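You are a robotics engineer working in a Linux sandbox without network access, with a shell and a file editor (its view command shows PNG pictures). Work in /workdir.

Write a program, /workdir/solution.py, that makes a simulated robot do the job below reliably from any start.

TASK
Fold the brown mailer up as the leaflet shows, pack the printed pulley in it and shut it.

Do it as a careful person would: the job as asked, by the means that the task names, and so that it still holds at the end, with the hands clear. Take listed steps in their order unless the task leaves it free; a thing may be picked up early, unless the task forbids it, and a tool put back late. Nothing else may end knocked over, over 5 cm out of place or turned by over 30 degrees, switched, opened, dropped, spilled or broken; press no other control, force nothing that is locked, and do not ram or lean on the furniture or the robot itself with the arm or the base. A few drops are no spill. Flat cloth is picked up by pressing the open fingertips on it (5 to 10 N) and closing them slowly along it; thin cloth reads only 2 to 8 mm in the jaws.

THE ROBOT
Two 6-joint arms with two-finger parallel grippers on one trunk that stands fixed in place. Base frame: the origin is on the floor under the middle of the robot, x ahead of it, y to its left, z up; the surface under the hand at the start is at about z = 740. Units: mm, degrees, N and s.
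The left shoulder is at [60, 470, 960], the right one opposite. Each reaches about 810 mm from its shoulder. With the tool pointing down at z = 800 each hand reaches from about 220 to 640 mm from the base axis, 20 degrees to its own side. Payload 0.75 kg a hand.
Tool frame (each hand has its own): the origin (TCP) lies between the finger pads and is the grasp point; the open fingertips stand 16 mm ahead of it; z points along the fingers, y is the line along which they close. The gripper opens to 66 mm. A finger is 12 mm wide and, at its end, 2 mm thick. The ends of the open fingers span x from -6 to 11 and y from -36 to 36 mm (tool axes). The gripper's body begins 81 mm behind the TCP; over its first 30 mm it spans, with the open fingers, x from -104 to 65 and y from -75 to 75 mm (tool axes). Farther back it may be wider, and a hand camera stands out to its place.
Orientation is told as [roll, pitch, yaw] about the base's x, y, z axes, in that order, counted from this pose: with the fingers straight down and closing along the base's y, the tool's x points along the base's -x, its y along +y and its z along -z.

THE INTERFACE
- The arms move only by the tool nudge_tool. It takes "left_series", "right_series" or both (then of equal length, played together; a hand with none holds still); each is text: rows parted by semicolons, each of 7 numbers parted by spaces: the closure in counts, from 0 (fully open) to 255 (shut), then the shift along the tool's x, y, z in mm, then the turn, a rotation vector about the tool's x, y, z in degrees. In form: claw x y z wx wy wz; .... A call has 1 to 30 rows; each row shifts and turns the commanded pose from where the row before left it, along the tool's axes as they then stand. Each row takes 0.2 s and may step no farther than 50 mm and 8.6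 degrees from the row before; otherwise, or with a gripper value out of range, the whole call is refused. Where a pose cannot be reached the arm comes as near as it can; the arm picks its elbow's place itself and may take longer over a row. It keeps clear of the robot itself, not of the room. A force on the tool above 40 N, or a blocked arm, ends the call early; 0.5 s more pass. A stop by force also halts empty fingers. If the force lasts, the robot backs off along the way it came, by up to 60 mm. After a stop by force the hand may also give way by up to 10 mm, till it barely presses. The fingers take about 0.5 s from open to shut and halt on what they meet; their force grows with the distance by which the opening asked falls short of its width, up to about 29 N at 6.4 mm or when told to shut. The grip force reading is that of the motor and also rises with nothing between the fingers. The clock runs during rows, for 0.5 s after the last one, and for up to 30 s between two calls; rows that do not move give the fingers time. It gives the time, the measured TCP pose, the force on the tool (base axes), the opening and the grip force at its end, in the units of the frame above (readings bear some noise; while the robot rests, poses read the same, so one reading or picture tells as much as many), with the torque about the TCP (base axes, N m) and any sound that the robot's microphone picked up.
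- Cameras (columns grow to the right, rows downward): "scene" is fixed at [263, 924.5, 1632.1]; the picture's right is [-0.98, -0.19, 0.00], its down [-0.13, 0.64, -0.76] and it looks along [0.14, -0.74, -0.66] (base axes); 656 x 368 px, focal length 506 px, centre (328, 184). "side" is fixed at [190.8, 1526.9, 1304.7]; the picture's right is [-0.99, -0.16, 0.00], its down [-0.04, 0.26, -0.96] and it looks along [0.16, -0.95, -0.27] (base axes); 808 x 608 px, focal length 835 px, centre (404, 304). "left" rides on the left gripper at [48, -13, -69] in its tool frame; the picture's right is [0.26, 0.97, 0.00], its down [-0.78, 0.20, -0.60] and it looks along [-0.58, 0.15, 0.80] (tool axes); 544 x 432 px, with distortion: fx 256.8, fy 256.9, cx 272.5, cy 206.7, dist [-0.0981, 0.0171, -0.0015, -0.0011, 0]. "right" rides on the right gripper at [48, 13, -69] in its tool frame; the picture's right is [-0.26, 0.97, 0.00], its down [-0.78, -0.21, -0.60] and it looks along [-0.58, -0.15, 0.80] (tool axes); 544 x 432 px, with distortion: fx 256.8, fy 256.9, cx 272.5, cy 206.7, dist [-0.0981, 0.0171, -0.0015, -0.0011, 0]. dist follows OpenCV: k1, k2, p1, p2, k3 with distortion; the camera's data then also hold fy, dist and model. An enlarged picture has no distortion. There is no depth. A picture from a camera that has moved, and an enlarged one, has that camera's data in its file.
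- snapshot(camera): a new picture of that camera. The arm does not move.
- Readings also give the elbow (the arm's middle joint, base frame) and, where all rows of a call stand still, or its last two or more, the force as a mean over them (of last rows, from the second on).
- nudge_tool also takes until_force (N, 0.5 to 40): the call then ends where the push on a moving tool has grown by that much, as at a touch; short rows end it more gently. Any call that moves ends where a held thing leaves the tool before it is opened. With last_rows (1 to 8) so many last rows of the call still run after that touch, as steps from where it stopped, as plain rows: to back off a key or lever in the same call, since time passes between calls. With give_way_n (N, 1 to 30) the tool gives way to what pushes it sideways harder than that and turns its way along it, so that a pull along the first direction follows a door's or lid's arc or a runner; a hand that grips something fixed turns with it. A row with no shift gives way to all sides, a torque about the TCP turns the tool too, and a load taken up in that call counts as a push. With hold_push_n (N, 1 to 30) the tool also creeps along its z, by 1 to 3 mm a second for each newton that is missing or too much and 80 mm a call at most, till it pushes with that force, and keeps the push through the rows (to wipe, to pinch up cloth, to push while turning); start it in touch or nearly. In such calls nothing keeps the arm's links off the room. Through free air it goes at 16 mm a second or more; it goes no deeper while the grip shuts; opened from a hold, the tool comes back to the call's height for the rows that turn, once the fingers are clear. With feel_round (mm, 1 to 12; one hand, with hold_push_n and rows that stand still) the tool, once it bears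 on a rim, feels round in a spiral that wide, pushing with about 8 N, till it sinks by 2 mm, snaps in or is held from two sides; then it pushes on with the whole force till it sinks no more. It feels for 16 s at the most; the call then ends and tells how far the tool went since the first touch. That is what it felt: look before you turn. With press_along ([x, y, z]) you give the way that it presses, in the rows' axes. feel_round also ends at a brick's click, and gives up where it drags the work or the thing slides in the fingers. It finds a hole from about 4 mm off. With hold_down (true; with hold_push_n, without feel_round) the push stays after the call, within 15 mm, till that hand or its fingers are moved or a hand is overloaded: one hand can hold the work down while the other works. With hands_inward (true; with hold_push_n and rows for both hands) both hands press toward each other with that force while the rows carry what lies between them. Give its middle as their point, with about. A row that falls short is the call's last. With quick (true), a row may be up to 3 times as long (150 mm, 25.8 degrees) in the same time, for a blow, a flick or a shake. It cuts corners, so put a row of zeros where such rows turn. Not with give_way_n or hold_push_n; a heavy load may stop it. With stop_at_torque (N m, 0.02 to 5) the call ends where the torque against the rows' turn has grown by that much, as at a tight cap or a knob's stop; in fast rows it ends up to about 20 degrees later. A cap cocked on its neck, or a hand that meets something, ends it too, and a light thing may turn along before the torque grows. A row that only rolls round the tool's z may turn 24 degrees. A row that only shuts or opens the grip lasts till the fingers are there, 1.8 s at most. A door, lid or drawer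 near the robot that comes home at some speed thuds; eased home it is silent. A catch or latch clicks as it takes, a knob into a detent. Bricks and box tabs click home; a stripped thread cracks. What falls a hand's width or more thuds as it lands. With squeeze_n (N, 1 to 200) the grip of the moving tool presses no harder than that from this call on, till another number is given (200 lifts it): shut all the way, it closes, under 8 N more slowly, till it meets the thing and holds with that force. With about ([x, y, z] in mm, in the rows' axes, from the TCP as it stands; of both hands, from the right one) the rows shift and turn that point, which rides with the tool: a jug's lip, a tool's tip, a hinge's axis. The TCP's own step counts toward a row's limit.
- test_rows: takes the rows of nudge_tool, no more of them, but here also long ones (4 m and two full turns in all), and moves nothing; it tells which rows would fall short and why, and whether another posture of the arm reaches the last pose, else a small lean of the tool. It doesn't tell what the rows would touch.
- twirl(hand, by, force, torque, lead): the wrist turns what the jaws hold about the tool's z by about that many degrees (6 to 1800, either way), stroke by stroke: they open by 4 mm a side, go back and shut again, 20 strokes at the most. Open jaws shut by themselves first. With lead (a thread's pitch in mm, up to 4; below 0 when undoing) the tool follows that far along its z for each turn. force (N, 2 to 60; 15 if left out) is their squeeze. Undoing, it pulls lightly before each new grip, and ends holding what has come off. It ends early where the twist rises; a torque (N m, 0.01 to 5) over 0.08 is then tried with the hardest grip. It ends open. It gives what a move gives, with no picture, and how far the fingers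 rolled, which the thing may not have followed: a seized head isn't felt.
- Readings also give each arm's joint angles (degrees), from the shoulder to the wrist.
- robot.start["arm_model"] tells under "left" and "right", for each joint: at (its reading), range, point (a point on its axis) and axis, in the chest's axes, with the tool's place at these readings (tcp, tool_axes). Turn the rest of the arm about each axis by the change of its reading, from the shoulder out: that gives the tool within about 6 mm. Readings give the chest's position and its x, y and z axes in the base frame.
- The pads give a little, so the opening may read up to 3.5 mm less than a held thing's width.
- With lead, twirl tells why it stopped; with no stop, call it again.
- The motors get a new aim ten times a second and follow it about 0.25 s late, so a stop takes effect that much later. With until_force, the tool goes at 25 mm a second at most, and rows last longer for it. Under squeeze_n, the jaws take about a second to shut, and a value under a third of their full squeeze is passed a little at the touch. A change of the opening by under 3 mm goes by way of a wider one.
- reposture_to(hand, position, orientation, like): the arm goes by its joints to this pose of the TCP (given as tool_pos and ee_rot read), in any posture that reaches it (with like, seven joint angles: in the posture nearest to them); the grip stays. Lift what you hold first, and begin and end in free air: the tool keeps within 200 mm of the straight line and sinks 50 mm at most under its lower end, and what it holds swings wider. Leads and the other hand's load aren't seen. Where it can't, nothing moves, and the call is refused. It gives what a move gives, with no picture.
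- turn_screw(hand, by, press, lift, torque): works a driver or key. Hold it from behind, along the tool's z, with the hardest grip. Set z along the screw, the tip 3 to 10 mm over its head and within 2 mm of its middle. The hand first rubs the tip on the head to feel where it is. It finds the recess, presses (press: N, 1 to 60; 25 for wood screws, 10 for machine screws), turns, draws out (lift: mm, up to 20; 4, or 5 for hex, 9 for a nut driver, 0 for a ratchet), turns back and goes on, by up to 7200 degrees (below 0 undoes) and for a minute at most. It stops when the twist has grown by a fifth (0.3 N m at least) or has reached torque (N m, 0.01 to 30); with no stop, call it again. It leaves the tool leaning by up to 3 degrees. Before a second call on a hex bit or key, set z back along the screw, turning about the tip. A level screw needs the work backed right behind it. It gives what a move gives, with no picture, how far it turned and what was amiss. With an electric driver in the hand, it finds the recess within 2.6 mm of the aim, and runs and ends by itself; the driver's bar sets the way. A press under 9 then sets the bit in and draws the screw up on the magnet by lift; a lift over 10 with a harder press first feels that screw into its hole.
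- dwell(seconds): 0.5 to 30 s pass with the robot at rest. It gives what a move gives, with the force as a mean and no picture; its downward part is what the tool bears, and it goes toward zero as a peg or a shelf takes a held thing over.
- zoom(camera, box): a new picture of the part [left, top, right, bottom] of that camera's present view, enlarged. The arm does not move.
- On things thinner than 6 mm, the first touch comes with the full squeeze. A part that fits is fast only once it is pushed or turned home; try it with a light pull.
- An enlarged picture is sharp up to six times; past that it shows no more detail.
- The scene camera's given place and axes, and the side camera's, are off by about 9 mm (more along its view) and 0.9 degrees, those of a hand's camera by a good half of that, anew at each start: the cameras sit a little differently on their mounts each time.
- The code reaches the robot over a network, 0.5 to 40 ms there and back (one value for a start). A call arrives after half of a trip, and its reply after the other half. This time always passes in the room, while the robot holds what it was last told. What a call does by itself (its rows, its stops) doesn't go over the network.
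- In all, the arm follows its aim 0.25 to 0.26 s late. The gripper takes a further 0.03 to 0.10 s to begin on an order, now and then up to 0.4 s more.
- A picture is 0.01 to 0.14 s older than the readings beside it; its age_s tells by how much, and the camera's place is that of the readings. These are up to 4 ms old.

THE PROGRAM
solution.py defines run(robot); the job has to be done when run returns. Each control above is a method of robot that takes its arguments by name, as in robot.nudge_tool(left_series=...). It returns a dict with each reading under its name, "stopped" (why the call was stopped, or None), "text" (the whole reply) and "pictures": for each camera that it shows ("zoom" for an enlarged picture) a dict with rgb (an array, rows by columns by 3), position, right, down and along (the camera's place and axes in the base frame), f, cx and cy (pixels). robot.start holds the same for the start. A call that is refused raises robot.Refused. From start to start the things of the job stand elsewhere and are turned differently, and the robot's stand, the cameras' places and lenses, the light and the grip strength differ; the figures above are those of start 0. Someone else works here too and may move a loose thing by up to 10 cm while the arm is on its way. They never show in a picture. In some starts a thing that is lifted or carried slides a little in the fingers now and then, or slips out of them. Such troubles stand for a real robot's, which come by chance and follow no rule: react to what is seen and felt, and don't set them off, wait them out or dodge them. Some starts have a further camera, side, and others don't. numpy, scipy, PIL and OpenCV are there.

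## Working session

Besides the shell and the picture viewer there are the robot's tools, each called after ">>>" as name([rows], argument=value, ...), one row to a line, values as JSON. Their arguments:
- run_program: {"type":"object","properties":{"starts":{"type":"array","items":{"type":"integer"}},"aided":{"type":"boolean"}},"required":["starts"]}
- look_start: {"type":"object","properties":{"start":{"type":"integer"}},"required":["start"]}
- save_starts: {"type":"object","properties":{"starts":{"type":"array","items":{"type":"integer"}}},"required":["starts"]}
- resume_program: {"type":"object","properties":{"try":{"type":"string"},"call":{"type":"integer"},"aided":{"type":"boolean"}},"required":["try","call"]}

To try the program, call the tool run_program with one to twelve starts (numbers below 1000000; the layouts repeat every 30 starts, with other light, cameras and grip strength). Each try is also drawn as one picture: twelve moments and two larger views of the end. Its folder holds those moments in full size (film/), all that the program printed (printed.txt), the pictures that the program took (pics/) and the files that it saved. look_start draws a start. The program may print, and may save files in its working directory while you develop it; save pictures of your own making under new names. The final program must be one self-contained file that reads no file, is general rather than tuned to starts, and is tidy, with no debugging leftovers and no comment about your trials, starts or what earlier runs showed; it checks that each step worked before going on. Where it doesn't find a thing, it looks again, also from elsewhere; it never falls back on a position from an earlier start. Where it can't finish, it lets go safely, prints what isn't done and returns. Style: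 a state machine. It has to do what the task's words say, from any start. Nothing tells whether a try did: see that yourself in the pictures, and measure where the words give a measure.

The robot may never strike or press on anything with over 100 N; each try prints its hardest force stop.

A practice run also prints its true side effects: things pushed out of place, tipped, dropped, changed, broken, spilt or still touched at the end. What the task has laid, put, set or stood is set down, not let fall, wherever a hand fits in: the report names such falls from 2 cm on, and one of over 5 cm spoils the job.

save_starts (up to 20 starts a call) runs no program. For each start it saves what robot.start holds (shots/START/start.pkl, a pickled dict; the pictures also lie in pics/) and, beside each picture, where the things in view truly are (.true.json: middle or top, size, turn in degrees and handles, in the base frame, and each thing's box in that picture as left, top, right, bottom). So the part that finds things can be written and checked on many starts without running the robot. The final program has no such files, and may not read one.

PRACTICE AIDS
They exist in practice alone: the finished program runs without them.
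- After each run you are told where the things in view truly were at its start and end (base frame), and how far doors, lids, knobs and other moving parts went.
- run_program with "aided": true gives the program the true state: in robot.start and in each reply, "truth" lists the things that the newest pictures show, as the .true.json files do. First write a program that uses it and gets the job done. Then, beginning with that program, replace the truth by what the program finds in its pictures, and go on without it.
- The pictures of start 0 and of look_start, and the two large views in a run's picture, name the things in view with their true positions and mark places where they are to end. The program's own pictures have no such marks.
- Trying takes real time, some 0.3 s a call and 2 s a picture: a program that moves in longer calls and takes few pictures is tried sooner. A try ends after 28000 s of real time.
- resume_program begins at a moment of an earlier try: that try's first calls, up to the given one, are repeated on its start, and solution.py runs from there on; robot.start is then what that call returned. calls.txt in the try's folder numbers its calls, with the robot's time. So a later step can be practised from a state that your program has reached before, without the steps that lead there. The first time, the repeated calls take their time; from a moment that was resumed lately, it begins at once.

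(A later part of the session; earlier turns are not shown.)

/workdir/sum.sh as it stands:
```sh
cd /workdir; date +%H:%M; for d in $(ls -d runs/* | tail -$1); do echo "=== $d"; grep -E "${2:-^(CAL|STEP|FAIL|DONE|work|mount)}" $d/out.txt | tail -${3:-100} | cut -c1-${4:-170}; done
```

>>> run_program(starts=[37,43,47,49,70,32,41,46,38,67], aided=true)

```text
start 37: the program ran to its end; ended at 1113 s after 535 calls; force stops 0; side effects: none; picture: runs/055_start37/film.png
truly, at the start (base frame, mm): brown mailer middle [300.0, -136.0, 741.0], turned -117.0 degrees; printed pulley middle [533.0, 20.0, 756.0], turned 121.0 degrees; brown mailer inside top [304.0, -137.0, 743.0], turned -117.0 degrees; brown mailer right back ear middle [322.0, -268.0, 741.0], turned to 0.0 degrees (shut 90.0, open 0.0); brown mailer back wall middle [372.0, -172.0, 741.0], turned to -0.0 degrees (shut 90.0, open 0.0); brown mailer right lid wing middle [400.0, -294.0, 741.0], turned to 0.0 degrees (shut 90.0, open 0.0); brown mailer right outer wall middle [249.0, -238.0, 741.0], turned to -0.0 degrees (shut 90.0, open 0.0); brown mailer lid middle [443.0, -207.0, 741.0], turned to -0.0 degrees (shut 90.0, open 0.0); brown mailer right wall top middle [235.0, -265.0, 741.0], turned to 0.0 degrees (shut 90.0, open 0.0); brown mailer right inner wall middle [222.0, -291.0, 741.0], turned to 0.0 degrees (shut 90.0, open 0.0); brown mailer right front ear middle [181.0, -197.0, 741.0], turned to -0.0 degrees (shut 90.0, open 0.0); brown mailer tuck flap middle [510.0, -241.0, 741.0], turned to -0.0 degrees (shut 90.0, open 0.0); brown mailer front wall middle [229.0, -100.0, 741.0], turned to 0.0 degrees (shut 90.0, open 0.0); brown mailer left back ear middle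 [420.0, -74.0, 741.0], turned to 0.0 degrees (shut 90.0, open 0.0); brown mailer left lid wing middle [487.0, -122.0, 741.0], turned to 0.0 degrees (shut 90.0, open 0.0); brown mailer left outer wall middle [352.0, -33.0, 741.0], turned to -0.0 degrees (shut 90.0, open 0.0)
truly, at the end (base frame, mm): brown mailer middle [366.0, -22.0, 741.0], turned -96.0 degrees; printed pulley middle [378.0, -25.0, 755.0], turned -165.0 degrees; brown mailer inside top [370.0, -22.0, 743.0], turned -96.0 degrees; brown mailer left wall top middle [375.0, 63.0, 795.0], turned to 84.3 degrees (shut 90.0, open 0.0); brown mailer right wall top middle [357.0, -107.0, 794.0], turned to 92.7 degrees (shut 90.0, open 0.0); brown mailer left front ear middle [345.0, 66.0, 767.0], turned to 89.5 degrees (shut 90.0, open 0.0); brown mailer right front ear middle [326.0, -103.0, 767.0], turned to 89.5 degrees (shut 90.0, open 0.0); brown mailer left lid wing middle [375.0, 54.0, 773.0], turned to 92.8 degrees (shut 90.0, open 0.0); brown mailer left outer wall middle [376.0, 66.0, 768.0], turned to 89.5 degrees (shut 90.0, open 0.0); brown mailer right lid wing middle [357.0, -99.0, 773.0], turned to 89.6 degrees (shut 90.0, open 0.0); brown mailer right outer wall middle [356.0, -110.0, 768.0], turned to 89.5 degrees (shut 90.0, open 0.0); brown mailer left inner wall middle [375.0, 59.0, 769.0], turned to 94.9 degrees (shut 90.0, open 0.0); brown mailer right inner wall middle [357.0, -103.0, 768.0], turned to 86.5 degrees (shut 90.0, open 0.0); brown mailer left back ear middle [405.0, 59.0, 766.0], turned to 89.5 degrees (shut 90.0, open 0.0); brown mailer right back ear middle [386.0, -110.0, 766.0], turned to 89.5 degrees (shut 90.0, open 0.0); brown mailer lid middle [366.0, -22.0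, 792.0], turned to 91.1 degrees (shut 90.0, open 0.0)
truly, parts that move: brown mailer right back ear turns from 90 (shut) to 0 (open) degrees: 0 at the start, -27.8 to 144.3 on the way, 89.5 at the end; brown mailer back wall turns from 90 (shut) to 0 (open) degrees: -0 at the start, -0 to 91.5 on the way, 91.4 at the end; brown mailer right lid wing turns from 90 (shut) to 0 (open) degrees: 0 at the start, -10.1 to 150.5 on the way, 89.6 at the end; brown mailer right outer wall turns from 90 (shut) to 0 (open) degrees: -0 at the start, -3.1 to 90.5 on the way, 89.5 at the end; brown mailer lid turns from 90 (shut) to 0 (open) degrees: -0 at the start, -1.3 to 91.1 on the way, 91.1 at the end; brown mailer right wall top turns from 90 (shut) to 0 (open) degrees: 0 at the start, -1.3 to 98.5 on the way, 92.7 at the end; brown mailer right inner wall turns from 90 (shut) to 0 (open) degrees: 0 at the start, 0 to 109.1 on the way, 86.5 at the end; brown mailer right front ear turns from 90 (shut) to 0 (open) degrees: -0 at the start, -26 to 147 on the way, 89.5 at the end

start 43: the program ran to its end; ended at 899 s after 438 calls; force stops 0; side effects: none; picture: runs/055_start43/film.png
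truly, at the start (base frame, mm): brown mailer middle [365.0, -38.0, 741.0], turned -92.0 degrees; printed pulley middle [452.0, 311.0, 756.0], turned 83.0 degrees; brown mailer inside top [369.0, -38.0, 743.0], turned -92.0 degrees; brown mailer right outer wall middle [361.0, -153.0, 741.0], turned to -0.0 degrees (shut 90.0, open 0.0); brown mailer right front ear middle [282.0, -143.0, 741.0], turned to -0.0 degrees (shut 90.0, open 0.0); brown mailer right wall top middle [360.0, -182.0, 741.0], turned to 0.0 degrees (shut 90.0, open 0.0); brown mailer front wall middle [285.0, -34.0, 741.0], turned to 0.0 degrees (shut 90.0, open 0.0); order tray middle [452.0, 311.0, 745.0], turned 83.0 degrees; brown mailer right inner wall middle [358.0, -212.0, 741.0], turned to 0.0 degrees (shut 90.0, open 0.0); brown mailer right back ear middle [440.0, -149.0, 741.0], turned to 0.0 degrees (shut 90.0, open 0.0); brown mailer back wall middle [446.0, -41.0, 741.0], turned to -0.0 degrees (shut 90.0, open 0.0); brown mailer left inner wall middle [373.0, 136.0, 741.0], turned to 0.0 degrees (shut 90.0, open 0.0); brown mailer left wall top middle [371.0, 107.0, 741.0], turned to 0.0 degrees (shut 90.0, open 0.0); brown mailer left front ear middle [291.0, 74.0, 741.0], turned to -0.0 degrees (shut 90.0, open 0.0); brown mailer left outer wall middle [370.0, 77.0, 741.0], turned to -0.0 degrees (shut 90.0, open 0.0); brown mailer right lid wing middle [522.0, -140.0, 741.0], turned to 0.0 degrees (shut 90.0, open 0.0)
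truly, at the end (base frame, mm): brown mailer middle [371.0, -14.0, 741.0], turned -96.0 degrees; printed pulley middle [377.0, -16.0, 755.0], turned -7.0 degrees; brown mailer inside top [375.0, -14.0, 743.0], turned -96.0 degrees; brown mailer left wall top middle [379.0, 71.0, 795.0], turned to 87.6 degrees (shut 90.0, open 0.0); brown mailer right wall top middle [362.0, -98.0, 794.0], turned to 90.6 degrees (shut 90.0, open 0.0); brown mailer left front ear middle [349.0, 74.0, 767.0], turned to 89.5 degrees (shut 90.0, open 0.0); brown mailer left lid wing middle [379.0, 62.0, 773.0], turned to 92.0 degrees (shut 90.0, open 0.0); brown mailer left outer wall middle [380.0, 75.0, 768.0], turned to 89.5 degrees (shut 90.0, open 0.0); brown mailer right front ear middle [331.0, -95.0, 767.0], turned to 89.5 degrees (shut 90.0, open 0.0); brown mailer left inner wall middle [379.0, 67.0, 769.0], turned to 91.7 degrees (shut 90.0, open 0.0); brown mailer right outer wall middle [361.0, -102.0, 768.0], turned to 89.5 degrees (shut 90.0, open 0.0); brown mailer right lid wing middle [363.0, -89.0, 773.0], turned to 92.1 degrees (shut 90.0, open 0.0); brown mailer right inner wall middle [362.0, -94.0, 768.0], turned to 88.7 degrees (shut 90.0, open 0.0); brown mailer left back ear middle [409.0, 68.0, 766.0], turned to 89.5 degrees (shut 90.0, open 0.0); brown mailer right back ear middle [391.0, -101.0, 766.0], turned to 89.5 degrees (shut 90.0, open 0.0); brown mailer lid middle [371.0, -14.0, 792.0], turned to 91.1 degrees (shut 90.0, open 0.0)
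truly, parts that move: brown mailer right outer wall turns from 90 (shut) to 0 (open) degrees: -0 at the start, -0.1 to 90.5 on the way, 89.5 at the end; brown mailer right front ear turns from 90 (shut) to 0 (open) degrees: -0 at the start, -25.4 to 146.1 on the way, 89.5 at the end; brown mailer right wall top turns from 90 (shut) to 0 (open) degrees: 0 at the start, -1 to 98 on the way, 90.6 at the end; brown mailer front wall turns from 90 (shut) to 0 (open) degrees: 0 at the start, 0 to 145.3 on the way, 88.9 at the end; brown mailer right inner wall turns from 90 (shut) to 0 (open) degrees: 0 at the start, 0 to 110.8 on the way, 88.7 at the end; brown mailer right back ear turns from 90 (shut) to 0 (open) degrees: 0 at the start, -25.1 to 141.4 on the way, 89.5 at the end; brown mailer back wall turns from 90 (shut) to 0 (open) degrees: -0 at the start, -0 to 91.5 on the way, 91.4 at the end; brown mailer left inner wall turns from 90 (shut) to 0 (open) degrees: 0 at the start, 0 to 110.8 on the way, 91.7 at the end

start 47: the program ran to its end; ended at 1024 s after 487 calls; force stops 0; side effects: none; picture: runs/055_start47/film.png
truly, at the start (base frame, mm): brown mailer middle [356.0, -59.0, 741.0], turned -103.0 degrees; printed pulley middle [495.0, 294.0, 756.0], turned 131.0 degrees; brown mailer inside top [360.0, -60.0, 743.0], turned -103.0 degrees; brown mailer front wall middle [278.0, -41.0, 741.0], turned to 0.0 degrees (shut 90.0, open 0.0); brown mailer right front ear middle [254.0, -147.0, 741.0], turned to -0.0 degrees (shut 90.0, open 0.0); brown mailer right outer wall middle [330.0, -171.0, 741.0], turned to -0.0 degrees (shut 90.0, open 0.0); brown mailer right wall top middle [323.0, -201.0, 741.0], turned to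 0.0 degrees (shut 90.0, open 0.0); brown mailer left front ear middle [304.0, 64.0, 741.0], turned to -0.0 degrees (shut 90.0, open 0.0); brown mailer back wall middle [434.0, -78.0, 741.0], turned to -0.0 degrees (shut 90.0, open 0.0); brown mailer left outer wall middle [382.0, 53.0, 741.0], turned to -0.0 degrees (shut 90.0, open 0.0); brown mailer right inner wall middle [316.0, -229.0, 741.0], turned to 0.0 degrees (shut 90.0, open 0.0); brown mailer left inner wall middle [396.0, 110.0, 741.0], turned to 0.0 degrees (shut 90.0, open 0.0); brown mailer right back ear middle [408.0, -183.0, 741.0], turned to 0.0 degrees (shut 90.0, open 0.0); brown mailer left wall top middle [389.0, 82.0, 741.0], turned to 0.0 degrees (shut 90.0, open 0.0); brown mailer left back ear middle [458.0, 28.0, 741.0], turned to 0.0 degrees (shut 90.0, open 0.0); brown mailer lid middle [511.0, -96.0, 741.0], turned to -0.0 degrees (shut 90.0, open 0.0)
truly, at the end (base frame, mm): brown mailer middle [293.0, -33.0, 741.0], turned -106.0 degrees; printed pulley middle [320.0, -39.0, 755.0], turned 28.0 degrees; brown mailer inside top [297.0, -34.0, 743.0], turned -106.0 degrees; brown mailer right lid wing middle [285.0, -110.0, 836.0], turned to 92.3 degrees (shut 90.0, open 0.0); brown mailer tuck flap middle [282.0, -30.0, 885.0], turned to 81.0 degrees (shut 90.0, open 0.0); brown mailer left lid wing middle [327.0, 36.0, 836.0], turned to 93.8 degrees (shut 90.0, open 0.0); brown mailer lid middle [323.0, -41.0, 843.0], turned to 21.9 degrees (shut 90.0, open 0.0); brown mailer right wall top middle [269.0, -114.0, 795.0], turned to 88.9 degrees (shut 90.0, open 0.0); brown mailer left wall top middle [317.0, 49.0, 795.0], turned to 88.9 degrees (shut 90.0, open 0.0); brown mailer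 right back ear middle [298.0, -123.0, 766.0], turned to 89.5 degrees (shut 90.0, open 0.0); brown mailer right outer wall middle [268.0, -118.0, 768.0], turned to 89.5 degrees (shut 90.0, open 0.0); brown mailer right inner wall middle [270.0, -111.0, 769.0], turned to 90.4 degrees (shut 90.0, open 0.0); brown mailer left outer wall middle [318.0, 52.0, 768.0], turned to 89.5 degrees (shut 90.0, open 0.0); brown mailer left inner wall middle [316.0, 46.0, 769.0], turned to 90.3 degrees (shut 90.0, open 0.0); brown mailer left front ear middle [287.0, 58.0, 767.0], turned to 89.5 degrees (shut 90.0, open 0.0); brown mailer right front ear middle [240.0, -106.0, 767.0], turned to 89.5 degrees (shut 90.0, open 0.0)
truly, parts that move: brown mailer front wall turns from 90 (shut) to 0 (open) degrees: 0 at the start, 0 to 143 on the way, 90.1 at the end; brown mailer right front ear turns from 90 (shut) to 0 (open) degrees: -0 at the start, -19.1 to 152.5 on the way, 89.5 at the end; brown mailer right outer wall turns from 90 (shut) to 0 (open) degrees: -0 at the start, -0.1 to 90.5 on the way, 89.5 at the end; brown mailer right wall top turns from 90 (shut) to 0 (open) degrees: 0 at the start, -1.1 to 97.8 on the way, 88.9 at the end; brown mailer left front ear turns from 90 (shut) to 0 (open) degrees: -0 at the start, -20.6 to 147.1 on the way, 89.5 at the end; brown mailer back wall turns from 90 (shut) to 0 (open) degrees: -0 at the start, -0 to 91.5 on the way, 91.4 at the end; brown mailer left outer wall turns from 90 (shut) to 0 (open) degrees: -0 at the start, -1.9 to 90.5 on the way, 89.5 at the end; brown mailer right inner wall turns from 90 (shut) to 0 (open) degrees: 0 at the start, 0 to 101.5 on the way, 90.4 at the end

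start 49: the program ran to its end; ended at 882 s after 420 calls; force stops 0; side effects: none; picture: runs/055_start49/film.png
truly, at the start (base frame, mm): brown mailer middle [362.0, -54.0, 741.0], turned -87.0 degrees; printed pulley middle [619.0, 280.0, 756.0], turned -22.0 degrees; brown mailer inside top [366.0, -54.0, 743.0], turned -87.0 degrees; brown mailer right outer wall middle [368.0, -169.0, 741.0], turned to -0.0 degrees (shut 90.0, open 0.0); brown mailer right front ear middle [288.0, -166.0, 741.0], turned to -0.0 degrees (shut 90.0, open 0.0); brown mailer front wall middle [282.0, -58.0, 741.0], turned to 0.0 degrees (shut 90.0, open 0.0); brown mailer right wall top middle [369.0, -199.0, 741.0], turned to 0.0 degrees (shut 90.0, open 0.0); brown mailer right inner wall middle [370.0, -228.0, 741.0], turned to 0.0 degrees (shut 90.0, open 0.0); brown mailer right back ear middle [446.0, -159.0, 741.0], turned to 0.0 degrees (shut 90.0, open 0.0); brown mailer back wall middle [443.0, -50.0, 741.0], turned to -0.0 degrees (shut 90.0, open 0.0); brown mailer left front ear middle [278.0, 51.0, 741.0], turned to -0.0 degrees (shut 90.0, open 0.0); brown mailer left outer wall middle [357.0, 61.0, 741.0], turned to -0.0 degrees (shut 90.0, open 0.0); brown mailer left inner wall middle [354.0, 120.0, 741.0], turned to 0.0 degrees (shut 90.0, open 0.0); brown mailer left wall top middle [355.0, 91.0, 741.0], turned to 0.0 degrees (shut 90.0, open 0.0); brown mailer right lid wing middle [527.0, -143.0, 741.0], turned to 0.0 degrees (shut 90.0, open 0.0); brown mailer lid middle [521.0, -46.0, 741.0], turned to -0.0 degrees (shut 90.0, open 0.0)
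truly, at the end (base frame, mm): brown mailer middle [372.0, -15.0, 741.0], turned -96.0 degrees; printed pulley middle [375.0, -18.0, 755.0], turned 38.0 degrees; brown mailer inside top [376.0, -16.0, 743.0], turned -96.0 degrees; brown mailer right wall top middle [364.0, -100.0, 795.0], turned to 87.8 degrees (shut 90.0, open 0.0); brown mailer left wall top middle [380.0, 70.0, 795.0], turned to 86.8 degrees (shut 90.0, open 0.0); brown mailer right front ear middle [333.0, -97.0, 767.0], turned to 89.5 degrees (shut 90.0, open 0.0); brown mailer left front ear middle [350.0, 72.0, 767.0], turned to 89.5 degrees (shut 90.0, open 0.0); brown mailer right lid wing middle [364.0, -92.0, 773.0], turned to 90.7 degrees (shut 90.0, open 0.0); brown mailer right outer wall middle [363.0, -103.0, 768.0], turned to 89.5 degrees (shut 90.0, open 0.0); brown mailer left lid wing middle [379.0, 60.0, 773.0], turned to 93.4 degrees (shut 90.0, open 0.0); brown mailer left outer wall middle [381.0, 73.0, 768.0], turned to 89.5 degrees (shut 90.0, open 0.0); brown mailer right inner wall middle [364.0, -96.0, 769.0], turned to 91.4 degrees (shut 90.0, open 0.0); brown mailer left inner wall middle [380.0, 66.0, 769.0], turned to 92.4 degrees (shut 90.0, open 0.0); brown mailer right back ear middle [393.0, -103.0, 766.0], turned to 89.5 degrees (shut 90.0, open 0.0); brown mailer left back ear middle [410.0, 67.0, 766.0], turned to 89.5 degrees (shut 90.0, open 0.0); brown mailer lid middle [372.0, -15.0, 792.0], turned to 91.0 degrees (shut 90.0, open 0.0)
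truly, parts that move: brown mailer right outer wall turns from 90 (shut) to 0 (open) degrees: -0 at the start, -0.1 to 90.5 on the way, 89.5 at the end; brown mailer right front ear turns from 90 (shut) to 0 (open) degrees: -0 at the start, -22.3 to 146.4 on the way, 89.5 at the end; brown mailer front wall turns from 90 (shut) to 0 (open) degrees: 0 at the start, 0 to 144.2 on the way, 88.9 at the end; brown mailer right wall top turns from 90 (shut) to 0 (open) degrees: 0 at the start, -1 to 98 on the way, 87.8 at the end; brown mailer right inner wall turns from 90 (shut) to 0 (open) degrees: 0 at the start, 0 to 110 on the way, 91.4 at the end; brown mailer right back ear turns from 90 (shut) to 0 (open) degrees: 0 at the start, -24.4 to 145.4 on the way, 89.5 at the end; brown mailer back wall turns from 90 (shut) to 0 (open) degrees: -0 at the start, -0 to 91.5 on the way, 91.4 at the end; brown mailer left front ear turns from 90 (shut) to 0 (open) degrees: -0 at the start, -23.4 to 146.9 on the way, 89.5 at the end

start 70: the program ran to its end; ended at 906 s after 438 calls; force stops 0; side effects: none; picture: runs/055_start70/film.png
truly, at the start (base frame, mm): brown mailer middle [298.0, 44.0, 741.0], turned -87.0 degrees; printed pulley middle [494.0, 281.0, 756.0], turned 41.0 degrees; brown mailer inside top [302.0, 45.0, 743.0], turned -87.0 degrees; brown mailer left inner wall middle [288.0, 218.0, 741.0], turned to 0.0 degrees (shut 90.0, open 0.0); brown mailer left wall top middle [290.0, 189.0, 741.0], turned to 0.0 degrees (shut 90.0, open 0.0); brown mailer left back ear middle [371.0, 157.0, 741.0], turned to 0.0 degrees (shut 90.0, open 0.0); brown mailer left outer wall middle [292.0, 159.0, 741.0], turned to -0.0 degrees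 (shut 90.0, open 0.0); brown mailer right outer wall middle [305.0, -70.0, 741.0], turned to -0.0 degrees (shut 90.0, open 0.0); brown mailer right front ear middle [226.0, -69.0, 741.0], turned to -0.0 degrees (shut 90.0, open 0.0); brown mailer right wall top middle [307.0, -100.0, 741.0], turned to 0.0 degrees (shut 90.0, open 0.0); brown mailer right inner wall middle [309.0, -129.0, 741.0], turned to 0.0 degrees (shut 90.0, open 0.0); brown mailer left lid wing middle [453.0, 150.0, 741.0], turned to 0.0 degrees (shut 90.0, open 0.0); brown mailer front wall middle [218.0, 40.0, 741.0], turned to -0.0 degrees (shut 90.0, open 0.0); brown mailer right back ear middle [384.0, -59.0, 741.0], turned to 0.0 degrees (shut 90.0, open 0.0); brown mailer left front ear middle [213.0, 148.0, 741.0], turned to -0.0 degrees (shut 90.0, open 0.0); order tray middle [494.0, 281.0, 745.0], turned 41.0 degrees
truly, at the end (base frame, mm): brown mailer middle [348.0, -26.0, 741.0], turned -90.0 degrees; printed pulley middle [355.0, -27.0, 755.0], turned -51.0 degrees; brown mailer inside top [352.0, -26.0, 743.0], turned -90.0 degrees; brown mailer left wall top middle [347.0, 59.0, 795.0], turned to 87.4 degrees (shut 90.0, open 0.0); brown mailer right wall top middle [348.0, -111.0, 794.0], turned to 92.9 degrees (shut 90.0, open 0.0); brown mailer left front ear middle [316.0, 59.0, 767.0], turned to 89.5 degrees (shut 90.0, open 0.0); brown mailer left outer wall middle [347.0, 62.0, 768.0], turned to 89.5 degrees (shut 90.0, open 0.0); brown mailer left lid wing middle [347.0, 50.0, 773.0], turned to 93.5 degrees (shut 90.0, open 0.0); brown mailer left inner wall middle [347.0, 55.0, 769.0], turned to 91.8 degrees (shut 90.0, open 0.0); brown mailer right front ear middle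 [317.0, -111.0, 767.0], turned to 89.5 degrees (shut 90.0, open 0.0); brown mailer right outer wall middle [348.0, -115.0, 768.0], turned to 89.5 degrees (shut 90.0, open 0.0); brown mailer right lid wing middle [348.0, -102.0, 773.0], turned to 92.3 degrees (shut 90.0, open 0.0); brown mailer left back ear middle [377.0, 59.0, 766.0], turned to 89.5 degrees (shut 90.0, open 0.0); brown mailer right inner wall middle [348.0, -107.0, 768.0], turned to 86.3 degrees (shut 90.0, open 0.0); brown mailer right back ear middle [378.0, -111.0, 766.0], turned to 89.5 degrees (shut 90.0, open 0.0); brown mailer lid middle [348.0, -26.0, 792.0], turned to 91.0 degrees (shut 90.0, open 0.0)
truly, parts that move: brown mailer left inner wall turns from 90 (shut) to 0 (open) degrees: 0 at the start, 0 to 109.6 on the way, 91.8 at the end; brown mailer left wall top turns from 90 (shut) to 0 (open) degrees: 0 at the start, -1 to 98 on the way, 87.4 at the end; brown mailer left back ear turns from 90 (shut) to 0 (open) degrees: 0 at the start, -24.8 to 146.7 on the way, 89.5 at the end; brown mailer left outer wall turns from 90 (shut) to 0 (open) degrees: -0 at the start, -0.7 to 90.5 on the way, 89.5 at the end; brown mailer right outer wall turns from 90 (shut) to 0 (open) degrees: -0 at the start, -0.1 to 90.5 on the way, 89.5 at the end; brown mailer right front ear turns from 90 (shut) to 0 (open) degrees: -0 at the start, -27.9 to 147.1 on the way, 89.5 at the end; brown mailer right wall top turns from 90 (shut) to 0 (open) degrees: 0 at the start, -1 to 98.2 on the way, 92.9 at the end; brown mailer right inner wall turns from 90 (shut) to 0 (open) degrees: 0 at the start, 0 to 101.6 on the way, 86.3 at the end

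start 32: the program ran to its end; ended at 925 s after 444 calls; force stops 0; side effects: none; picture: runs/055_start32/film.png
truly, at the start (base frame, mm): brown mailer middle [368.0, 38.0, 741.0], turned -101.0 degrees; printed pulley middle [513.0, 294.0, 756.0], turned -5.0 degrees; brown mailer inside top [371.0, 38.0, 743.0], turned -101.0 degrees; brown mailer right front ear middle [269.0, -53.0, 741.0], turned to -0.0 degrees (shut 90.0, open 0.0); brown mailer right outer wall middle [346.0, -75.0, 741.0], turned to -0.0 degrees (shut 90.0, open 0.0); brown mailer right wall top middle [340.0, -104.0, 741.0], turned to 0.0 degrees (shut 90.0, open 0.0); brown mailer right inner wall middle [335.0, -133.0, 741.0], turned to 0.0 degrees (shut 90.0, open 0.0); order tray middle [513.0, 294.0, 745.0], turned -5.0 degrees; brown mailer front wall middle [289.0, 53.0, 741.0], turned to 0.0 degrees (shut 90.0, open 0.0); brown mailer left inner wall middle [401.0, 209.0, 741.0], turned to 0.0 degrees (shut 90.0, open 0.0); brown mailer right back ear middle [425.0, -83.0, 741.0], turned to 0.0 degrees (shut 90.0, open 0.0); brown mailer left wall top middle [395.0, 181.0, 741.0], turned to 0.0 degrees (shut 90.0, open 0.0); brown mailer back wall middle [447.0, 23.0, 741.0], turned to -0.0 degrees (shut 90.0, open 0.0); brown mailer left outer wall middle [389.0, 151.0, 741.0], turned to -0.0 degrees (shut 90.0, open 0.0); brown mailer left front ear middle [310.0, 160.0, 741.0], turned to -0.0 degrees (shut 90.0, open 0.0); brown mailer right lid wing middle [507.0, -87.0, 741.0], turned to 0.0 degrees (shut 90.0, open 0.0)
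truly, at the end (base frame, mm): brown mailer middle [375.0, -3.0, 741.0], turned -97.0 degrees; printed pulley middle [379.0, -4.0, 755.0], turned -94.0 degrees; brown mailer inside top [379.0, -3.0, 743.0], turned -97.0 degrees; brown mailer left wall top middle [385.0, 82.0, 795.0], turned to 84.9 degrees (shut 90.0, open 0.0); brown mailer right wall top middle [364.0, -87.0, 795.0], turned to 87.1 degrees (shut 90.0, open 0.0); brown mailer left front ear middle [355.0, 86.0, 767.0], turned to 89.5 degrees (shut 90.0, open 0.0); brown mailer left lid wing middle [384.0, 73.0, 773.0], turned to 91.3 degrees (shut 90.0, open 0.0); brown mailer left outer wall middle [386.0, 85.0, 768.0], turned to 89.5 degrees (shut 90.0, open 0.0); brown mailer left inner wall middle [385.0, 78.0, 769.0], turned to 94.3 degrees (shut 90.0, open 0.0); brown mailer right front ear middle [334.0, -83.0, 767.0], turned to 89.5 degrees (shut 90.0, open 0.0); brown mailer right outer wall middle [364.0, -91.0, 768.0], turned to 89.5 degrees (shut 90.0, open 0.0); brown mailer right lid wing middle [366.0, -79.0, 773.0], turned to 90.5 degrees (shut 90.0, open 0.0); brown mailer right inner wall middle [365.0, -84.0, 769.0], turned to 92.1 degrees (shut 90.0, open 0.0); brown mailer left back ear middle [415.0, 78.0, 766.0], turned to 89.5 degrees (shut 90.0, open 0.0); brown mailer lid middle [375.0, -3.0, 792.0], turned to 91.1 degrees (shut 90.0, open 0.0); brown mailer right back ear middle [394.0, -91.0, 766.0], turned to 89.5 degrees (shut 90.0, open 0.0)
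truly, parts that move: brown mailer right front ear turns from 90 (shut) to 0 (open) degrees: -0 at the start, -22.1 to 150.1 on the way, 89.5 at the end; brown mailer right outer wall turns from 90 (shut) to 0 (open) degrees: -0 at the start, -0.1 to 90.6 on the way, 89.5 at the end; brown mailer right wall top turns from 90 (shut) to 0 (open) degrees: 0 at the start, -0.8 to 98 on the way, 87.1 at the end; brown mailer right inner wall turns from 90 (shut) to 0 (open) degrees: 0 at the start, 0 to 109.9 on the way, 92.1 at the end; brown mailer front wall turns from 90 (shut) to 0 (open) degrees: 0 at the start, 0 to 144.1 on the way, 88.9 at the end; brown mailer left inner wall turns from 90 (shut) to 0 (open) degrees: 0 at the start, 0 to 110.3 on the way, 94.3 at the end; brown mailer right back ear turns from 90 (shut) to 0 (open) degrees: 0 at the start, -27.5 to 140.1 on the way, 89.5 at the end; brown mailer left wall top turns from 90 (shut) to 0 (open) degrees: 0 at the start, -1.1 to 98.1 on the way, 84.9 at the end

start 41: the program ran to its end; ended at 1102 s after 531 calls; force stops 0; side effects: none; picture: runs/055_start41/film.png
truly, at the start (base frame, mm): brown mailer middle [282.0, 23.0, 741.0], turned -114.0 degrees; printed pulley middle [491.0, 320.0, 756.0], turned -172.0 degrees; brown mailer inside top [286.0, 21.0, 743.0], turned -114.0 degrees; brown mailer back wall middle [356.0, -10.0, 741.0], turned to -0.0 degrees (shut 90.0, open 0.0); brown mailer right back ear middle [311.0, -108.0, 741.0], turned to 0.0 degrees (shut 90.0, open 0.0); brown mailer lid middle [428.0, -42.0, 741.0], turned to -0.0 degrees (shut 90.0, open 0.0); brown mailer right lid wing middle [390.0, -130.0, 741.0], turned to 0.0 degrees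 (shut 90.0, open 0.0); brown mailer right outer wall middle [236.0, -82.0, 741.0], turned to -0.0 degrees (shut 90.0, open 0.0); brown mailer left back ear middle [399.0, 90.0, 741.0], turned to 0.0 degrees (shut 90.0, open 0.0); brown mailer right wall top middle [224.0, -110.0, 741.0], turned to 0.0 degrees (shut 90.0, open 0.0); brown mailer left lid wing middle [468.0, 46.0, 741.0], turned to 0.0 degrees (shut 90.0, open 0.0); brown mailer tuck flap middle [497.0, -72.0, 741.0], turned to -0.0 degrees (shut 90.0, open 0.0); brown mailer right inner wall middle [212.0, -137.0, 741.0], turned to 0.0 degrees (shut 90.0, open 0.0); brown mailer left outer wall middle [329.0, 128.0, 741.0], turned to -0.0 degrees (shut 90.0, open 0.0); brown mailer front wall middle [209.0, 55.0, 741.0], turned to 0.0 degrees (shut 90.0, open 0.0); brown mailer right front ear middle [166.0, -44.0, 741.0], turned to -0.0 degrees (shut 90.0, open 0.0)
truly, at the end (base frame, mm): brown mailer middle [360.0, -18.0, 741.0], turned -92.0 degrees; printed pulley middle [368.0, -19.0, 755.0], turned 102.0 degrees; brown mailer inside top [364.0, -18.0, 743.0], turned -92.0 degrees; brown mailer left wall top middle [364.0, 68.0, 795.0], turned to 86.5 degrees (shut 90.0, open 0.0); brown mailer right wall top middle [357.0, -103.0, 794.0], turned to 92.9 degrees (shut 90.0, open 0.0); brown mailer left front ear middle [333.0, 69.0, 767.0], turned to 89.5 degrees (shut 90.0, open 0.0); brown mailer right front ear middle [326.0, -101.0, 767.0], turned to 89.5 degrees (shut 90.0, open 0.0); brown mailer left outer wall middle [364.0, 71.0, 768.0], turned to 89.5 degrees (shut 90.0, open 0.0); brown mailer left lid wing middle [364.0, 59.0, 773.0], turned to 92.3 degrees (shut 90.0, open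 0.0); brown mailer left inner wall middle [364.0, 64.0, 769.0], turned to 92.7 degrees (shut 90.0, open 0.0); brown mailer right lid wing middle [357.0, -94.0, 773.0], turned to 90.3 degrees (shut 90.0, open 0.0); brown mailer right outer wall middle [357.0, -106.0, 768.0], turned to 89.5 degrees (shut 90.0, open 0.0); brown mailer right inner wall middle [357.0, -99.0, 768.0], turned to 86.3 degrees (shut 90.0, open 0.0); brown mailer left back ear middle [394.0, 66.0, 766.0], turned to 89.5 degrees (shut 90.0, open 0.0); brown mailer right back ear middle [387.0, -104.0, 766.0], turned to 89.5 degrees (shut 90.0, open 0.0); brown mailer lid middle [361.0, -18.0, 792.0], turned to 91.0 degrees (shut 90.0, open 0.0)
truly, parts that move: brown mailer back wall turns from 90 (shut) to 0 (open) degrees: -0 at the start, -0 to 91.5 on the way, 91.4 at the end; brown mailer right back ear turns from 90 (shut) to 0 (open) degrees: 0 at the start, -28.2 to 142 on the way, 89.5 at the end; brown mailer lid turns from 90 (shut) to 0 (open) degrees: -0 at the start, -0.5 to 91.1 on the way, 91 at the end; brown mailer right lid wing turns from 90 (shut) to 0 (open) degrees: 0 at the start, -10.8 to 151.7 on the way, 90.3 at the end; brown mailer right outer wall turns from 90 (shut) to 0 (open) degrees: -0 at the start, -0.1 to 90.5 on the way, 89.5 at the end; brown mailer left back ear turns from 90 (shut) to 0 (open) degrees: 0 at the start, -29 to 145.5 on the way, 89.5 at the end; brown mailer right wall top turns from 90 (shut) to 0 (open) degrees: 0 at the start, -1.1 to 98.4 on the way, 92.9 at the end; brown mailer left lid wing turns from 90 (shut) to 0 (open) degrees: 0 at the start, 0 to 154.8 on the way, 92.3 at the end

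start 46: the program ran to its end; ended at 993 s after 478 calls; force stops 1, the hardest at 40 N; side effects: none; picture: runs/055_start46/film.png
truly, at the start (base frame, mm): brown mailer middle [355.0, 66.0, 741.0], turned -82.0 degrees; printed pulley middle [345.0, 341.0, 756.0], turned 176.0 degrees; brown mailer inside top [359.0, 67.0, 743.0], turned -82.0 degrees; brown mailer right outer wall middle [372.0, -48.0, 741.0], turned to -0.0 degrees (shut 90.0, open 0.0); brown mailer right wall top middle [377.0, -77.0, 741.0], turned to 0.0 degrees (shut 90.0, open 0.0); brown mailer right front ear middle [293.0, -53.0, 741.0], turned to -0.0 degrees (shut 90.0, open 0.0); brown mailer right inner wall middle [381.0, -106.0, 741.0], turned to 0.0 degrees (shut 90.0, open 0.0); brown mailer right back ear middle [450.0, -29.0, 741.0], turned to 0.0 degrees (shut 90.0, open 0.0); brown mailer front wall middle [276.0, 54.0, 741.0], turned to 0.0 degrees (shut 90.0, open 0.0); brown mailer back wall middle [435.0, 78.0, 741.0], turned to -0.0 degrees (shut 90.0, open 0.0); brown mailer right lid wing middle [528.0, -5.0, 741.0], turned to 0.0 degrees (shut 90.0, open 0.0); brown mailer lid middle [513.0, 90.0, 741.0], turned to -0.0 degrees (shut 90.0, open 0.0); brown mailer left front ear middle [261.0, 162.0, 741.0], turned to -0.0 degrees (shut 90.0, open 0.0); brown mailer left outer wall middle [338.0, 180.0, 741.0], turned to -0.0 degrees (shut 90.0, open 0.0); order tray middle [345.0, 341.0, 745.0], turned 176.0 degrees; brown mailer left back ear middle [418.0, 185.0, 741.0], turned to 0.0 degrees (shut 90.0, open 0.0)
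truly, at the end (base frame, mm): brown mailer middle [361.0, -32.0, 741.0], turned -97.0 degrees; printed pulley middle [362.0, -31.0, 755.0], turned 73.0 degrees; brown mailer inside top [365.0, -33.0, 743.0], turned -97.0 degrees; brown mailer right wall top middle [351.0, -117.0, 794.0], turned to 91.2 degrees (shut 90.0, open 0.0); brown mailer left wall top middle [371.0, 52.0, 795.0], turned to 87.0 degrees (shut 90.0, open 0.0); brown mailer right front ear middle [321.0, -113.0, 766.0], turned to 89.5 degrees (shut 90.0, open 0.0); brown mailer right outer wall middle [350.0, -120.0, 768.0], turned to 89.5 degrees (shut 90.0, open 0.0); brown mailer right lid wing middle [355.0, -108.0, 773.0], turned to 91.7 degrees (shut 90.0, open 0.0); brown mailer right inner wall middle [351.0, -113.0, 768.0], turned to 88.0 degrees (shut 90.0, open 0.0); brown mailer left front ear middle [341.0, 56.0, 766.0], turned to 89.5 degrees (shut 90.0, open 0.0); brown mailer left outer wall middle [371.0, 56.0, 768.0], turned to 89.5 degrees (shut 90.0, open 0.0); brown mailer left lid wing middle [373.0, 43.0, 773.0], turned to 92.6 degrees (shut 90.0, open 0.0); brown mailer left inner wall middle [370.0, 49.0, 769.0], turned to 92.2 degrees (shut 90.0, open 0.0); brown mailer right back ear middle [382.0, -120.0, 768.0], turned to 89.4 degrees (shut 90.0, open 0.0); brown mailer left back ear middle [402.0, 49.0, 768.0], turned to 89.4 degrees (shut 90.0, open 0.0); brown mailer lid middle [364.0, -33.0, 792.0], turned to 94.7 degrees (shut 90.0, open 0.0)
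truly, parts that move: brown mailer right outer wall turns from 90 (shut) to 0 (open) degrees: -0 at the start, -0.1 to 90.5 on the way, 89.5 at the end; brown mailer right wall top turns from 90 (shut) to 0 (open) degrees: 0 at the start, -1.2 to 98.6 on the way, 91.2 at the end; brown mailer right front ear turns from 90 (shut) to 0 (open) degrees: -0 at the start, -14.9 to 148.3 on the way, 89.5 at the end; brown mailer right inner wall turns from 90 (shut) to 0 (open) degrees: 0 at the start, 0 to 109.8 on the way, 88 at the end; brown mailer right back ear turns from 90 (shut) to 0 (open) degrees: 0 at the start, -27.8 to 143.1 on the way, 89.4 at the end; brown mailer front wall turns from 90 (shut) to 0 (open) degrees: 0 at the start, 0 to 141.9 on the way, 91.4 at the end; brown mailer back wall turns from 90 (shut) to 0 (open) degrees: -0 at the start, -0 to 91.5 on the way, 87.8 at the end; brown mailer right lid wing turns from 90 (shut) to 0 (open) degrees: 0 at the start, -10.9 to 154.2 on the way, 91.7 at the end

start 38: the program ran to its end; ended at 1005 s after 508 calls; force stops 0; side effects: none; picture: runs/055_start38/film.png
truly, at the start (base frame, mm): brown mailer middle [370.0, -92.0, 741.0], turned -140.0 degrees; printed pulley middle [593.0, 118.0, 756.0], turned -162.0 degrees; brown mailer inside top [373.0, -95.0, 743.0], turned -140.0 degrees; brown mailer left front ear middle [403.0, 38.0, 741.0], turned to -0.0 degrees (shut 90.0, open 0.0); brown mailer right outer wall middle [281.0, -165.0, 741.0], turned to -0.0 degrees (shut 90.0, open 0.0); brown mailer right wall top middle [258.0, -184.0, 741.0], turned to 0.0 degrees (shut 90.0, open 0.0); brown mailer right back ear middle [337.0, -222.0, 741.0],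 turned to 0.0 degrees (shut 90.0, open 0.0); brown mailer front wall middle [319.0, -30.0, 741.0], turned to 0.0 degrees (shut 90.0, open 0.0); brown mailer right front ear middle [236.0, -100.0, 741.0], turned to -0.0 degrees (shut 90.0, open 0.0); brown mailer back wall middle [421.0, -154.0, 741.0], turned to -0.0 degrees (shut 90.0, open 0.0); brown mailer right inner wall middle [236.0, -203.0, 741.0], turned to 0.0 degrees (shut 90.0, open 0.0); brown mailer left outer wall middle [459.0, -19.0, 741.0], turned to -0.0 degrees (shut 90.0, open 0.0); brown mailer left wall top middle [482.0, 0.0, 741.0], turned to 0.0 degrees (shut 90.0, open 0.0); brown mailer right lid wing middle [398.0, -277.0, 741.0], turned to 0.0 degrees (shut 90.0, open 0.0); brown mailer left inner wall middle [504.0, 19.0, 741.0], turned to 0.0 degrees (shut 90.0, open 0.0); brown mailer lid middle [472.0, -215.0, 741.0], turned to -0.0 degrees (shut 90.0, open 0.0)
truly, at the end (base frame, mm): brown mailer middle [379.0, -34.0, 741.0], turned -105.0 degrees; printed pulley middle [384.0, -38.0, 755.0], turned -177.0 degrees; brown mailer inside top [383.0, -35.0, 743.0], turned -105.0 degrees; brown mailer left wall top middle [401.0, 48.0, 795.0], turned to 87.3 degrees (shut 90.0, open 0.0); brown mailer right wall top middle [357.0, -117.0, 794.0], turned to 92.7 degrees (shut 90.0, open 0.0); brown mailer left front ear middle [371.0, 56.0, 767.0], turned to 89.5 degrees (shut 90.0, open 0.0); brown mailer left lid wing middle [398.0, 39.0, 773.0], turned to 93.2 degrees (shut 90.0, open 0.0); brown mailer left outer wall middle [402.0, 51.0, 768.0], turned to 89.5 degrees (shut 90.0, open 0.0); brown mailer left inner wall middle [400.0, 44.0, 769.0], turned to 91.9 degrees (shut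 90.0, open 0.0); brown mailer right front ear middle [327.0, -109.0, 767.0], turned to 89.5 degrees (shut 90.0, open 0.0); brown mailer right outer wall middle [356.0, -120.0, 768.0], turned to 89.5 degrees (shut 90.0, open 0.0); brown mailer right lid wing middle [360.0, -108.0, 773.0], turned to 92.3 degrees (shut 90.0, open 0.0); brown mailer right inner wall middle [358.0, -113.0, 768.0], turned to 86.5 degrees (shut 90.0, open 0.0); brown mailer right back ear middle [386.0, -124.0, 766.0], turned to 89.5 degrees (shut 90.0, open 0.0); brown mailer left back ear middle [430.0, 40.0, 766.0], turned to 89.5 degrees (shut 90.0, open 0.0); brown mailer lid middle [379.0, -34.0, 792.0], turned to 91.0 degrees (shut 90.0, open 0.0)
truly, parts that move: brown mailer left front ear turns from 90 (shut) to 0 (open) degrees: -0 at the start, -15.1 to 149.7 on the way, 89.5 at the end; brown mailer right outer wall turns from 90 (shut) to 0 (open) degrees: -0 at the start, -0.1 to 90.5 on the way, 89.5 at the end; brown mailer right wall top turns from 90 (shut) to 0 (open) degrees: 0 at the start, -1.1 to 98.3 on the way, 92.7 at the end; brown mailer right back ear turns from 90 (shut) to 0 (open) degrees: 0 at the start, -40.7 to 143.8 on the way, 89.5 at the end; brown mailer front wall turns from 90 (shut) to 0 (open) degrees: 0 at the start, 0 to 140.8 on the way, 88.9 at the end; brown mailer right front ear turns from 90 (shut) to 0 (open) degrees: -0 at the start, -12.6 to 146.6 on the way, 89.5 at the end; brown mailer back wall turns from 90 (shut) to 0 (open) degrees: -0 at the start, -0 to 91.5 on the way, 91.4 at the end; brown mailer right inner wall turns from 90 (shut) to 0 (open) degrees: 0 at the start, 0 to 109 on the way, 86.5 at the end

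start 67: the program ran to its end; ended at 1014 s after 486 calls; force stops 0; side effects: none; picture: runs/055_start67/film.png
truly, at the start (base frame, mm): brown mailer middle [300.0, -136.0, 741.0], turned -117.0 degrees; printed pulley middle [533.0, 20.0, 756.0], turned 121.0 degrees; brown mailer inside top [304.0, -137.0, 743.0], turned -117.0 degrees; brown mailer right lid wing middle [400.0, -294.0, 741.0], turned to 0.0 degrees (shut 90.0, open 0.0); brown mailer tuck flap middle [510.0, -241.0, 741.0], turned to -0.0 degrees (shut 90.0, open 0.0); brown mailer lid middle [443.0, -207.0, 741.0], turned to -0.0 degrees (shut 90.0, open 0.0); brown mailer right back ear middle [322.0, -268.0, 741.0], turned to 0.0 degrees (shut 90.0, open 0.0); brown mailer back wall middle [372.0, -172.0, 741.0], turned to -0.0 degrees (shut 90.0, open 0.0); mailer leaflet middle [561.0, -530.0, 873.0], turned -123.0 degrees; brown mailer left lid wing middle [487.0, -122.0, 741.0], turned to 0.0 degrees (shut 90.0, open 0.0); brown mailer right outer wall middle [249.0, -238.0, 741.0], turned to -0.0 degrees (shut 90.0, open 0.0); brown mailer right wall top middle [235.0, -265.0, 741.0], turned to 0.0 degrees (shut 90.0, open 0.0); brown mailer left front ear middle [278.0, -3.0, 741.0], turned to -0.0 degrees (shut 90.0, open 0.0); brown mailer right inner wall middle [222.0, -291.0, 741.0], turned to 0.0 degrees (shut 90.0, open 0.0); brown mailer left wall top middle [366.0, -6.0, 741.0], turned to 0.0 degrees (shut 90.0, open 0.0); brown mailer left outer wall middle [352.0, -33.0, 741.0], turned to -0.0 degrees (shut 90.0, open 0.0)
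truly, at the end (base frame, mm): brown mailer middle [360.0, -21.0, 741.0], turned -94.0 degrees; printed pulley middle [368.0, -23.0, 755.0], turned -162.0 degrees; brown mailer inside top [364.0, -21.0, 743.0], turned -94.0 degrees; brown mailer left wall top middle [366.0, 64.0, 795.0], turned to 85.3 degrees (shut 90.0, open 0.0); brown mailer right wall top middle [354.0, -106.0, 795.0], turned to 88.5 degrees (shut 90.0, open 0.0); brown mailer left lid wing middle [365.0, 55.0, 775.0], turned to 93.1 degrees (shut 90.0, open 0.0); brown mailer left front ear middle [335.0, 66.0, 767.0], turned to 89.4 degrees (shut 90.0, open 0.0); brown mailer left outer wall middle [366.0, 67.0, 768.0], turned to 89.5 degrees (shut 90.0, open 0.0); brown mailer left inner wall middle [366.0, 60.0, 769.0], turned to 93.9 degrees (shut 90.0, open 0.0); brown mailer right lid wing middle [354.0, -98.0, 775.0], turned to 90.1 degrees (shut 90.0, open 0.0); brown mailer right outer wall middle [354.0, -109.0, 768.0], turned to 89.5 degrees (shut 90.0, open 0.0); brown mailer right inner wall middle [355.0, -102.0, 769.0], turned to 90.7 degrees (shut 90.0, open 0.0); brown mailer left back ear middle [396.0, 62.0, 766.0], turned to 89.5 degrees (shut 90.0, open 0.0); brown mailer right back ear middle [384.0, -108.0, 766.0], turned to 89.5 degrees (shut 90.0, open 0.0); brown mailer lid middle [360.0, -21.0, 794.0], turned to 89.3 degrees (shut 90.0, open 0.0); brown mailer tuck flap middle [309.0, -17.0, 770.0], turned to 90.2 degrees (shut 90.0, open 0.0)
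truly, parts that move: brown mailer right lid wing turns from 90 (shut) to 0 (open) degrees: 0 at the start, -8.4 to 152.2 on the way, 90.1 at the end; brown mailer tuck flap turns from 90 (shut) to 0 (open) degrees: -0 at the start, -15 to 131.3 on the way, 90.2 at the end; brown mailer lid turns from 90 (shut) to 0 (open) degrees: -0 at the start, -0.1 to 89.3 on the way, 89.3 at the end; brown mailer right back ear turns from 90 (shut) to 0 (open) degrees: 0 at the start, -23.9 to 144.7 on the way, 89.5 at the end; brown mailer back wall turns from 90 (shut) to 0 (open) degrees: -0 at the start, -0 to 91.5 on the way, 91.4 at the end; brown mailer left lid wing turns from 90 (shut) to 0 (open) degrees: 0 at the start, 0 to 156.3 on the way, 93.1 at the end; brown mailer right outer wall turns from 90 (shut) to 0 (open) degrees: -0 at the start, -2.9 to 90.5 on the way, 89.5 at the end; brown mailer right wall top turns from 90 (shut) to 0 (open) degrees: 0 at the start, -1.3 to 98.4 on the way, 88.5 at the end
```

```bash
cd /workdir; sh sum.sh 10 '^(FAIL|The mailer|Not done|Trouble|STOP|.*Error)' 12 170; for s in 37 41 46 38 67; do echo $s: $(grep ^STEP runs/055_start$s/out.txt | cut -c6- | sort | uniq -c | awk '$1>1'); done; grep -v "^   f\[" runs/055_start47/out.txt | tail -45 | cut -c1-190
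```

```text
23:43
=== runs/055_start32
STOP stopped in row 4 (left hand): the held thing left the tool; 
STOP stopped in row 6 (right hand): the held thing left the tool;
STOP stopped in row 2 (left hand): the held thing left the tool; 
The mailer is folded and shut, with the pulley in it.
=== runs/055_start37
STOP stopped in row 4 (left hand): the held thing left the tool; 
STOP stopped in row 2 (left hand): the held thing left the tool; 
The mailer is folded and shut, with the pulley in it.
=== runs/055_start38
STOP stopped in row 6 (left hand): the held thing left the tool; 
STOP stopped in row 6 (right hand): the held thing left the tool;
STOP stopped in row 1 (left hand): the held thing left the tool; 
The mailer is folded and shut, with the pulley in it.
=== runs/055_start41
STOP stopped in row 6 (left hand): the held thing left the tool; 
STOP stopped in row 6 (right hand): the held thing left the tool;
STOP stopped in row 2 (left hand): the held thing left the tool; 
The mailer is folded and shut, with the pulley in it.
=== runs/055_start43
STOP stopped in row 6 (left hand): the held thing left the tool; 
STOP stopped in row 6 (right hand): the held thing left the tool;
STOP stopped in row 1 (left hand): the held thing left the tool; 
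The mailer is folded and shut, with the pulley in it.
=== runs/055_start46
STOP stopped in row 6 (left hand): the held thing left the tool; 
STOP stopped in row 6 (right hand): the held thing left the tool;
STOP stopped in row 1 (left hand): the held thing left the tool; 
STOP stopped in row 1 (left hand): the force on the tool passed i
Trouble: stopped in row 1 (left hand): the force on the tool passed its limit at 40 N (the readings are from after the stop); the commanded pose is now the measured one
The mailer is folded and shut, with the pulley in it.
=== runs/055_start47
STOP stopped in row 6 (left hand): the held thing left the tool; 
STOP stopped in row 5 (right hand): the held thing left the tool;
STOP stopped in row 2 (left hand): the held thing left the tool; 
STOP stopped in row 2 (left hand): the held thing left the tool; 
STOP stopped in row 5 (left hand): the held thing left the tool; 
Trouble: left hand out of reach, approached as far as the arm can
Trouble: left hand out of reach, approached as far as the arm can
Trouble: left hand out of reach, approached as far as the arm can
Not done: move the mailer within reach, pack the pulley, shut the lid
=== runs/055_start49
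STOP stopped in row 6 (left hand): the held thing left the tool; 
STOP stopped in row 6 (right hand): the held thing left the tool;
STOP stopped in row 1 (left hand): the held thing left the tool; 
The mailer is folded and shut, with the pulley in it.
=== runs/055_start67
Trouble: the right front ear is not in the grip
STOP stopped in row 5 (right hand): the held thing left the tool;
STOP stopped in row 1 (left hand): the held thing left the tool; 
STOP stopped in row 2 (left hand): the held thing left the tool; 
The mailer is folded and shut, with the pulley in it.
=== runs/055_start70
STOP stopped in row 6 (left hand): the held thing left the tool; 
STOP stopped in row 5 (right hand): the held thing left the tool;
STOP stopped in row 2 (left hand): the held thing left the tool; 
The mailer is folded and shut, with the pulley in it.
37: 3 move the mailer within reach 2 roll the left side
41: 2 move the mailer within reach 2 roll the left side
46: 2 shut the lid
38: 4 move the mailer within reach
67: 4 move the mailer within reach 2 raise the front wall
   peak #334 R [40 -44 128] lag [2.8 -1.4 -1.7] box 373,-19,-7 t0 lid=3 flap=-15 rw=155
   right wing #339 L [-29 85 73] lag [1.9 0.3 1.7] R [-21 -151 164] lag [0.7 0.8 1.3] box 373,-18,-6 t0 flap=-1 ro=89 rw=93
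LOOK #342 0.99 (371 -19 -6) rt=90 rw=97 | err [0.2 0.1 -0.5] 
STEP fold the left wing
   grip 2 #354 L [57 110 128] lag [0.5 -0.4 -0.5] box 372,-19,-7 t0 lid=4 ri=91
   peak #355 L [42 44 128] lag [2.7 1.2 -1.1] box 369,-18,-5 t0 flap=-13 lw=157
   left wing #360 L [-21 150 163] lag [0.6 0.2 2.1] R [-27 -83 75] lag [-0.2 -1.9 0.4] box 371,-19,-6 t0 flap=-1 lw=94
LOOK #363 0.99 (369 -20 -7) lw=96 | err [0.3 0.1 -0.6] 
STEP pack the pulley
pulley [492 292 744]
pulley [493 292 744]
   pulley 45.6 #375 L [87 328 19] lag [0.1 0.2 -0.9] 
   over 45.6 #378 L [8 1.0 40] lag [1.6 -1.0 -0.6] 
   packed #381 L [-35 1.0 85] lag [2.6 -1.0 5] 
LOOK #384 0.99 (369 -20 -7)  | err [0.8 -0.2 -0.6] 
STEP fold the flap
   rim #390 R [10 -86 57] lag [-5 0.2 -0.6] 
   grip 2 #397 L [61 60 180] lag [1.2 -0.2 3] 
   peak #398 L [22 59 156] lag [3.0 0.7 -0.1] box 372,-19,-7 t1 lid=13 flap=89
   flap #403 L [28 126 171] lag [1.3 -1.4 0.9] R [4 -130 90] lag [0.8 -0.4 -0.4] box 372,-19,-6 t0 lid=6 flap=51
LOOK #406 0.99 (369 -20 -7) flap=50 | err [-0.5 -0.0 -0.7] 
STEP shut the lid
   rim #412 R [10 -86 56] lag [-5 0.7 -0.2] 
STOP stopped in row 2 (left hand): the held thing left the tool; 
   before #425 L [-15 -39 83] lag [-0.6 0.9 -0.5] R [6 -104 35] lag [-0.8 19 21] 
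   in #427 L [-19 -38 75] lag [-5 0.2 -8] R [7 -105 35] lag [-2.3 20 21] 
STOP stopped in row 2 (left hand): the held thing left the tool; 
STOP stopped in row 5 (left hand): the held thing left the tool; 
   shut #437 L [-45 -36 83] lag [0.1 -1.8 8] R [6 -97 40] lag [-1.5 12 16] box 302,-14,-4 t0 lid=16 flap=78
LOOK #442 0.97 (258 -29 -2) lid=21 flap=48 | err [0.4 0.2 0.1] flap=48!64
LOOK #445 0.97 (258 -29 -2) lid=18 flap=58 | err [0.4 0.0 0.0] flap=58!64
STEP move the mailer within reach
  # 446 left hand out of reach, approached as far as the arm can row 28 (row 28: the arm would meet the robot's body; short by 19.0 mm and 0.0 degrees)
Trouble: left hand out of reach, approached as far as the arm can
LOOK #455 0.98 (268 -29 -6)  | err [0.3 0.9 -0.0] flap=63!73
STEP move the mailer within reach
  # 458 left hand out of reach, approached as far as the arm can row 1 (row 1: the arm would meet the robot's body; short by 11.0 mm and 0.0 degrees)
Trouble: left hand out of reach, approached as far as the arm can
LOOK #467 0.96 (280 -27 -12)  | err [0.4 0.6 -0.8] flap=62!76
STEP move the mailer within reach
  # 473 left hand out of reach, approached as far as the arm can row 1 (row 1: the arm would meet the robot's body; short by 5.0 mm and 1.0 degrees)
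Trouble: left hand out of reach, approached as far as the arm can
LOOK #482 0.97 (291 -34 -16)  | err [0.2 0.0 -0.3] flap=57!81
STEP move the mailer within reach
Not done: move the mailer within reach, pack the pulley, shut the lid
```

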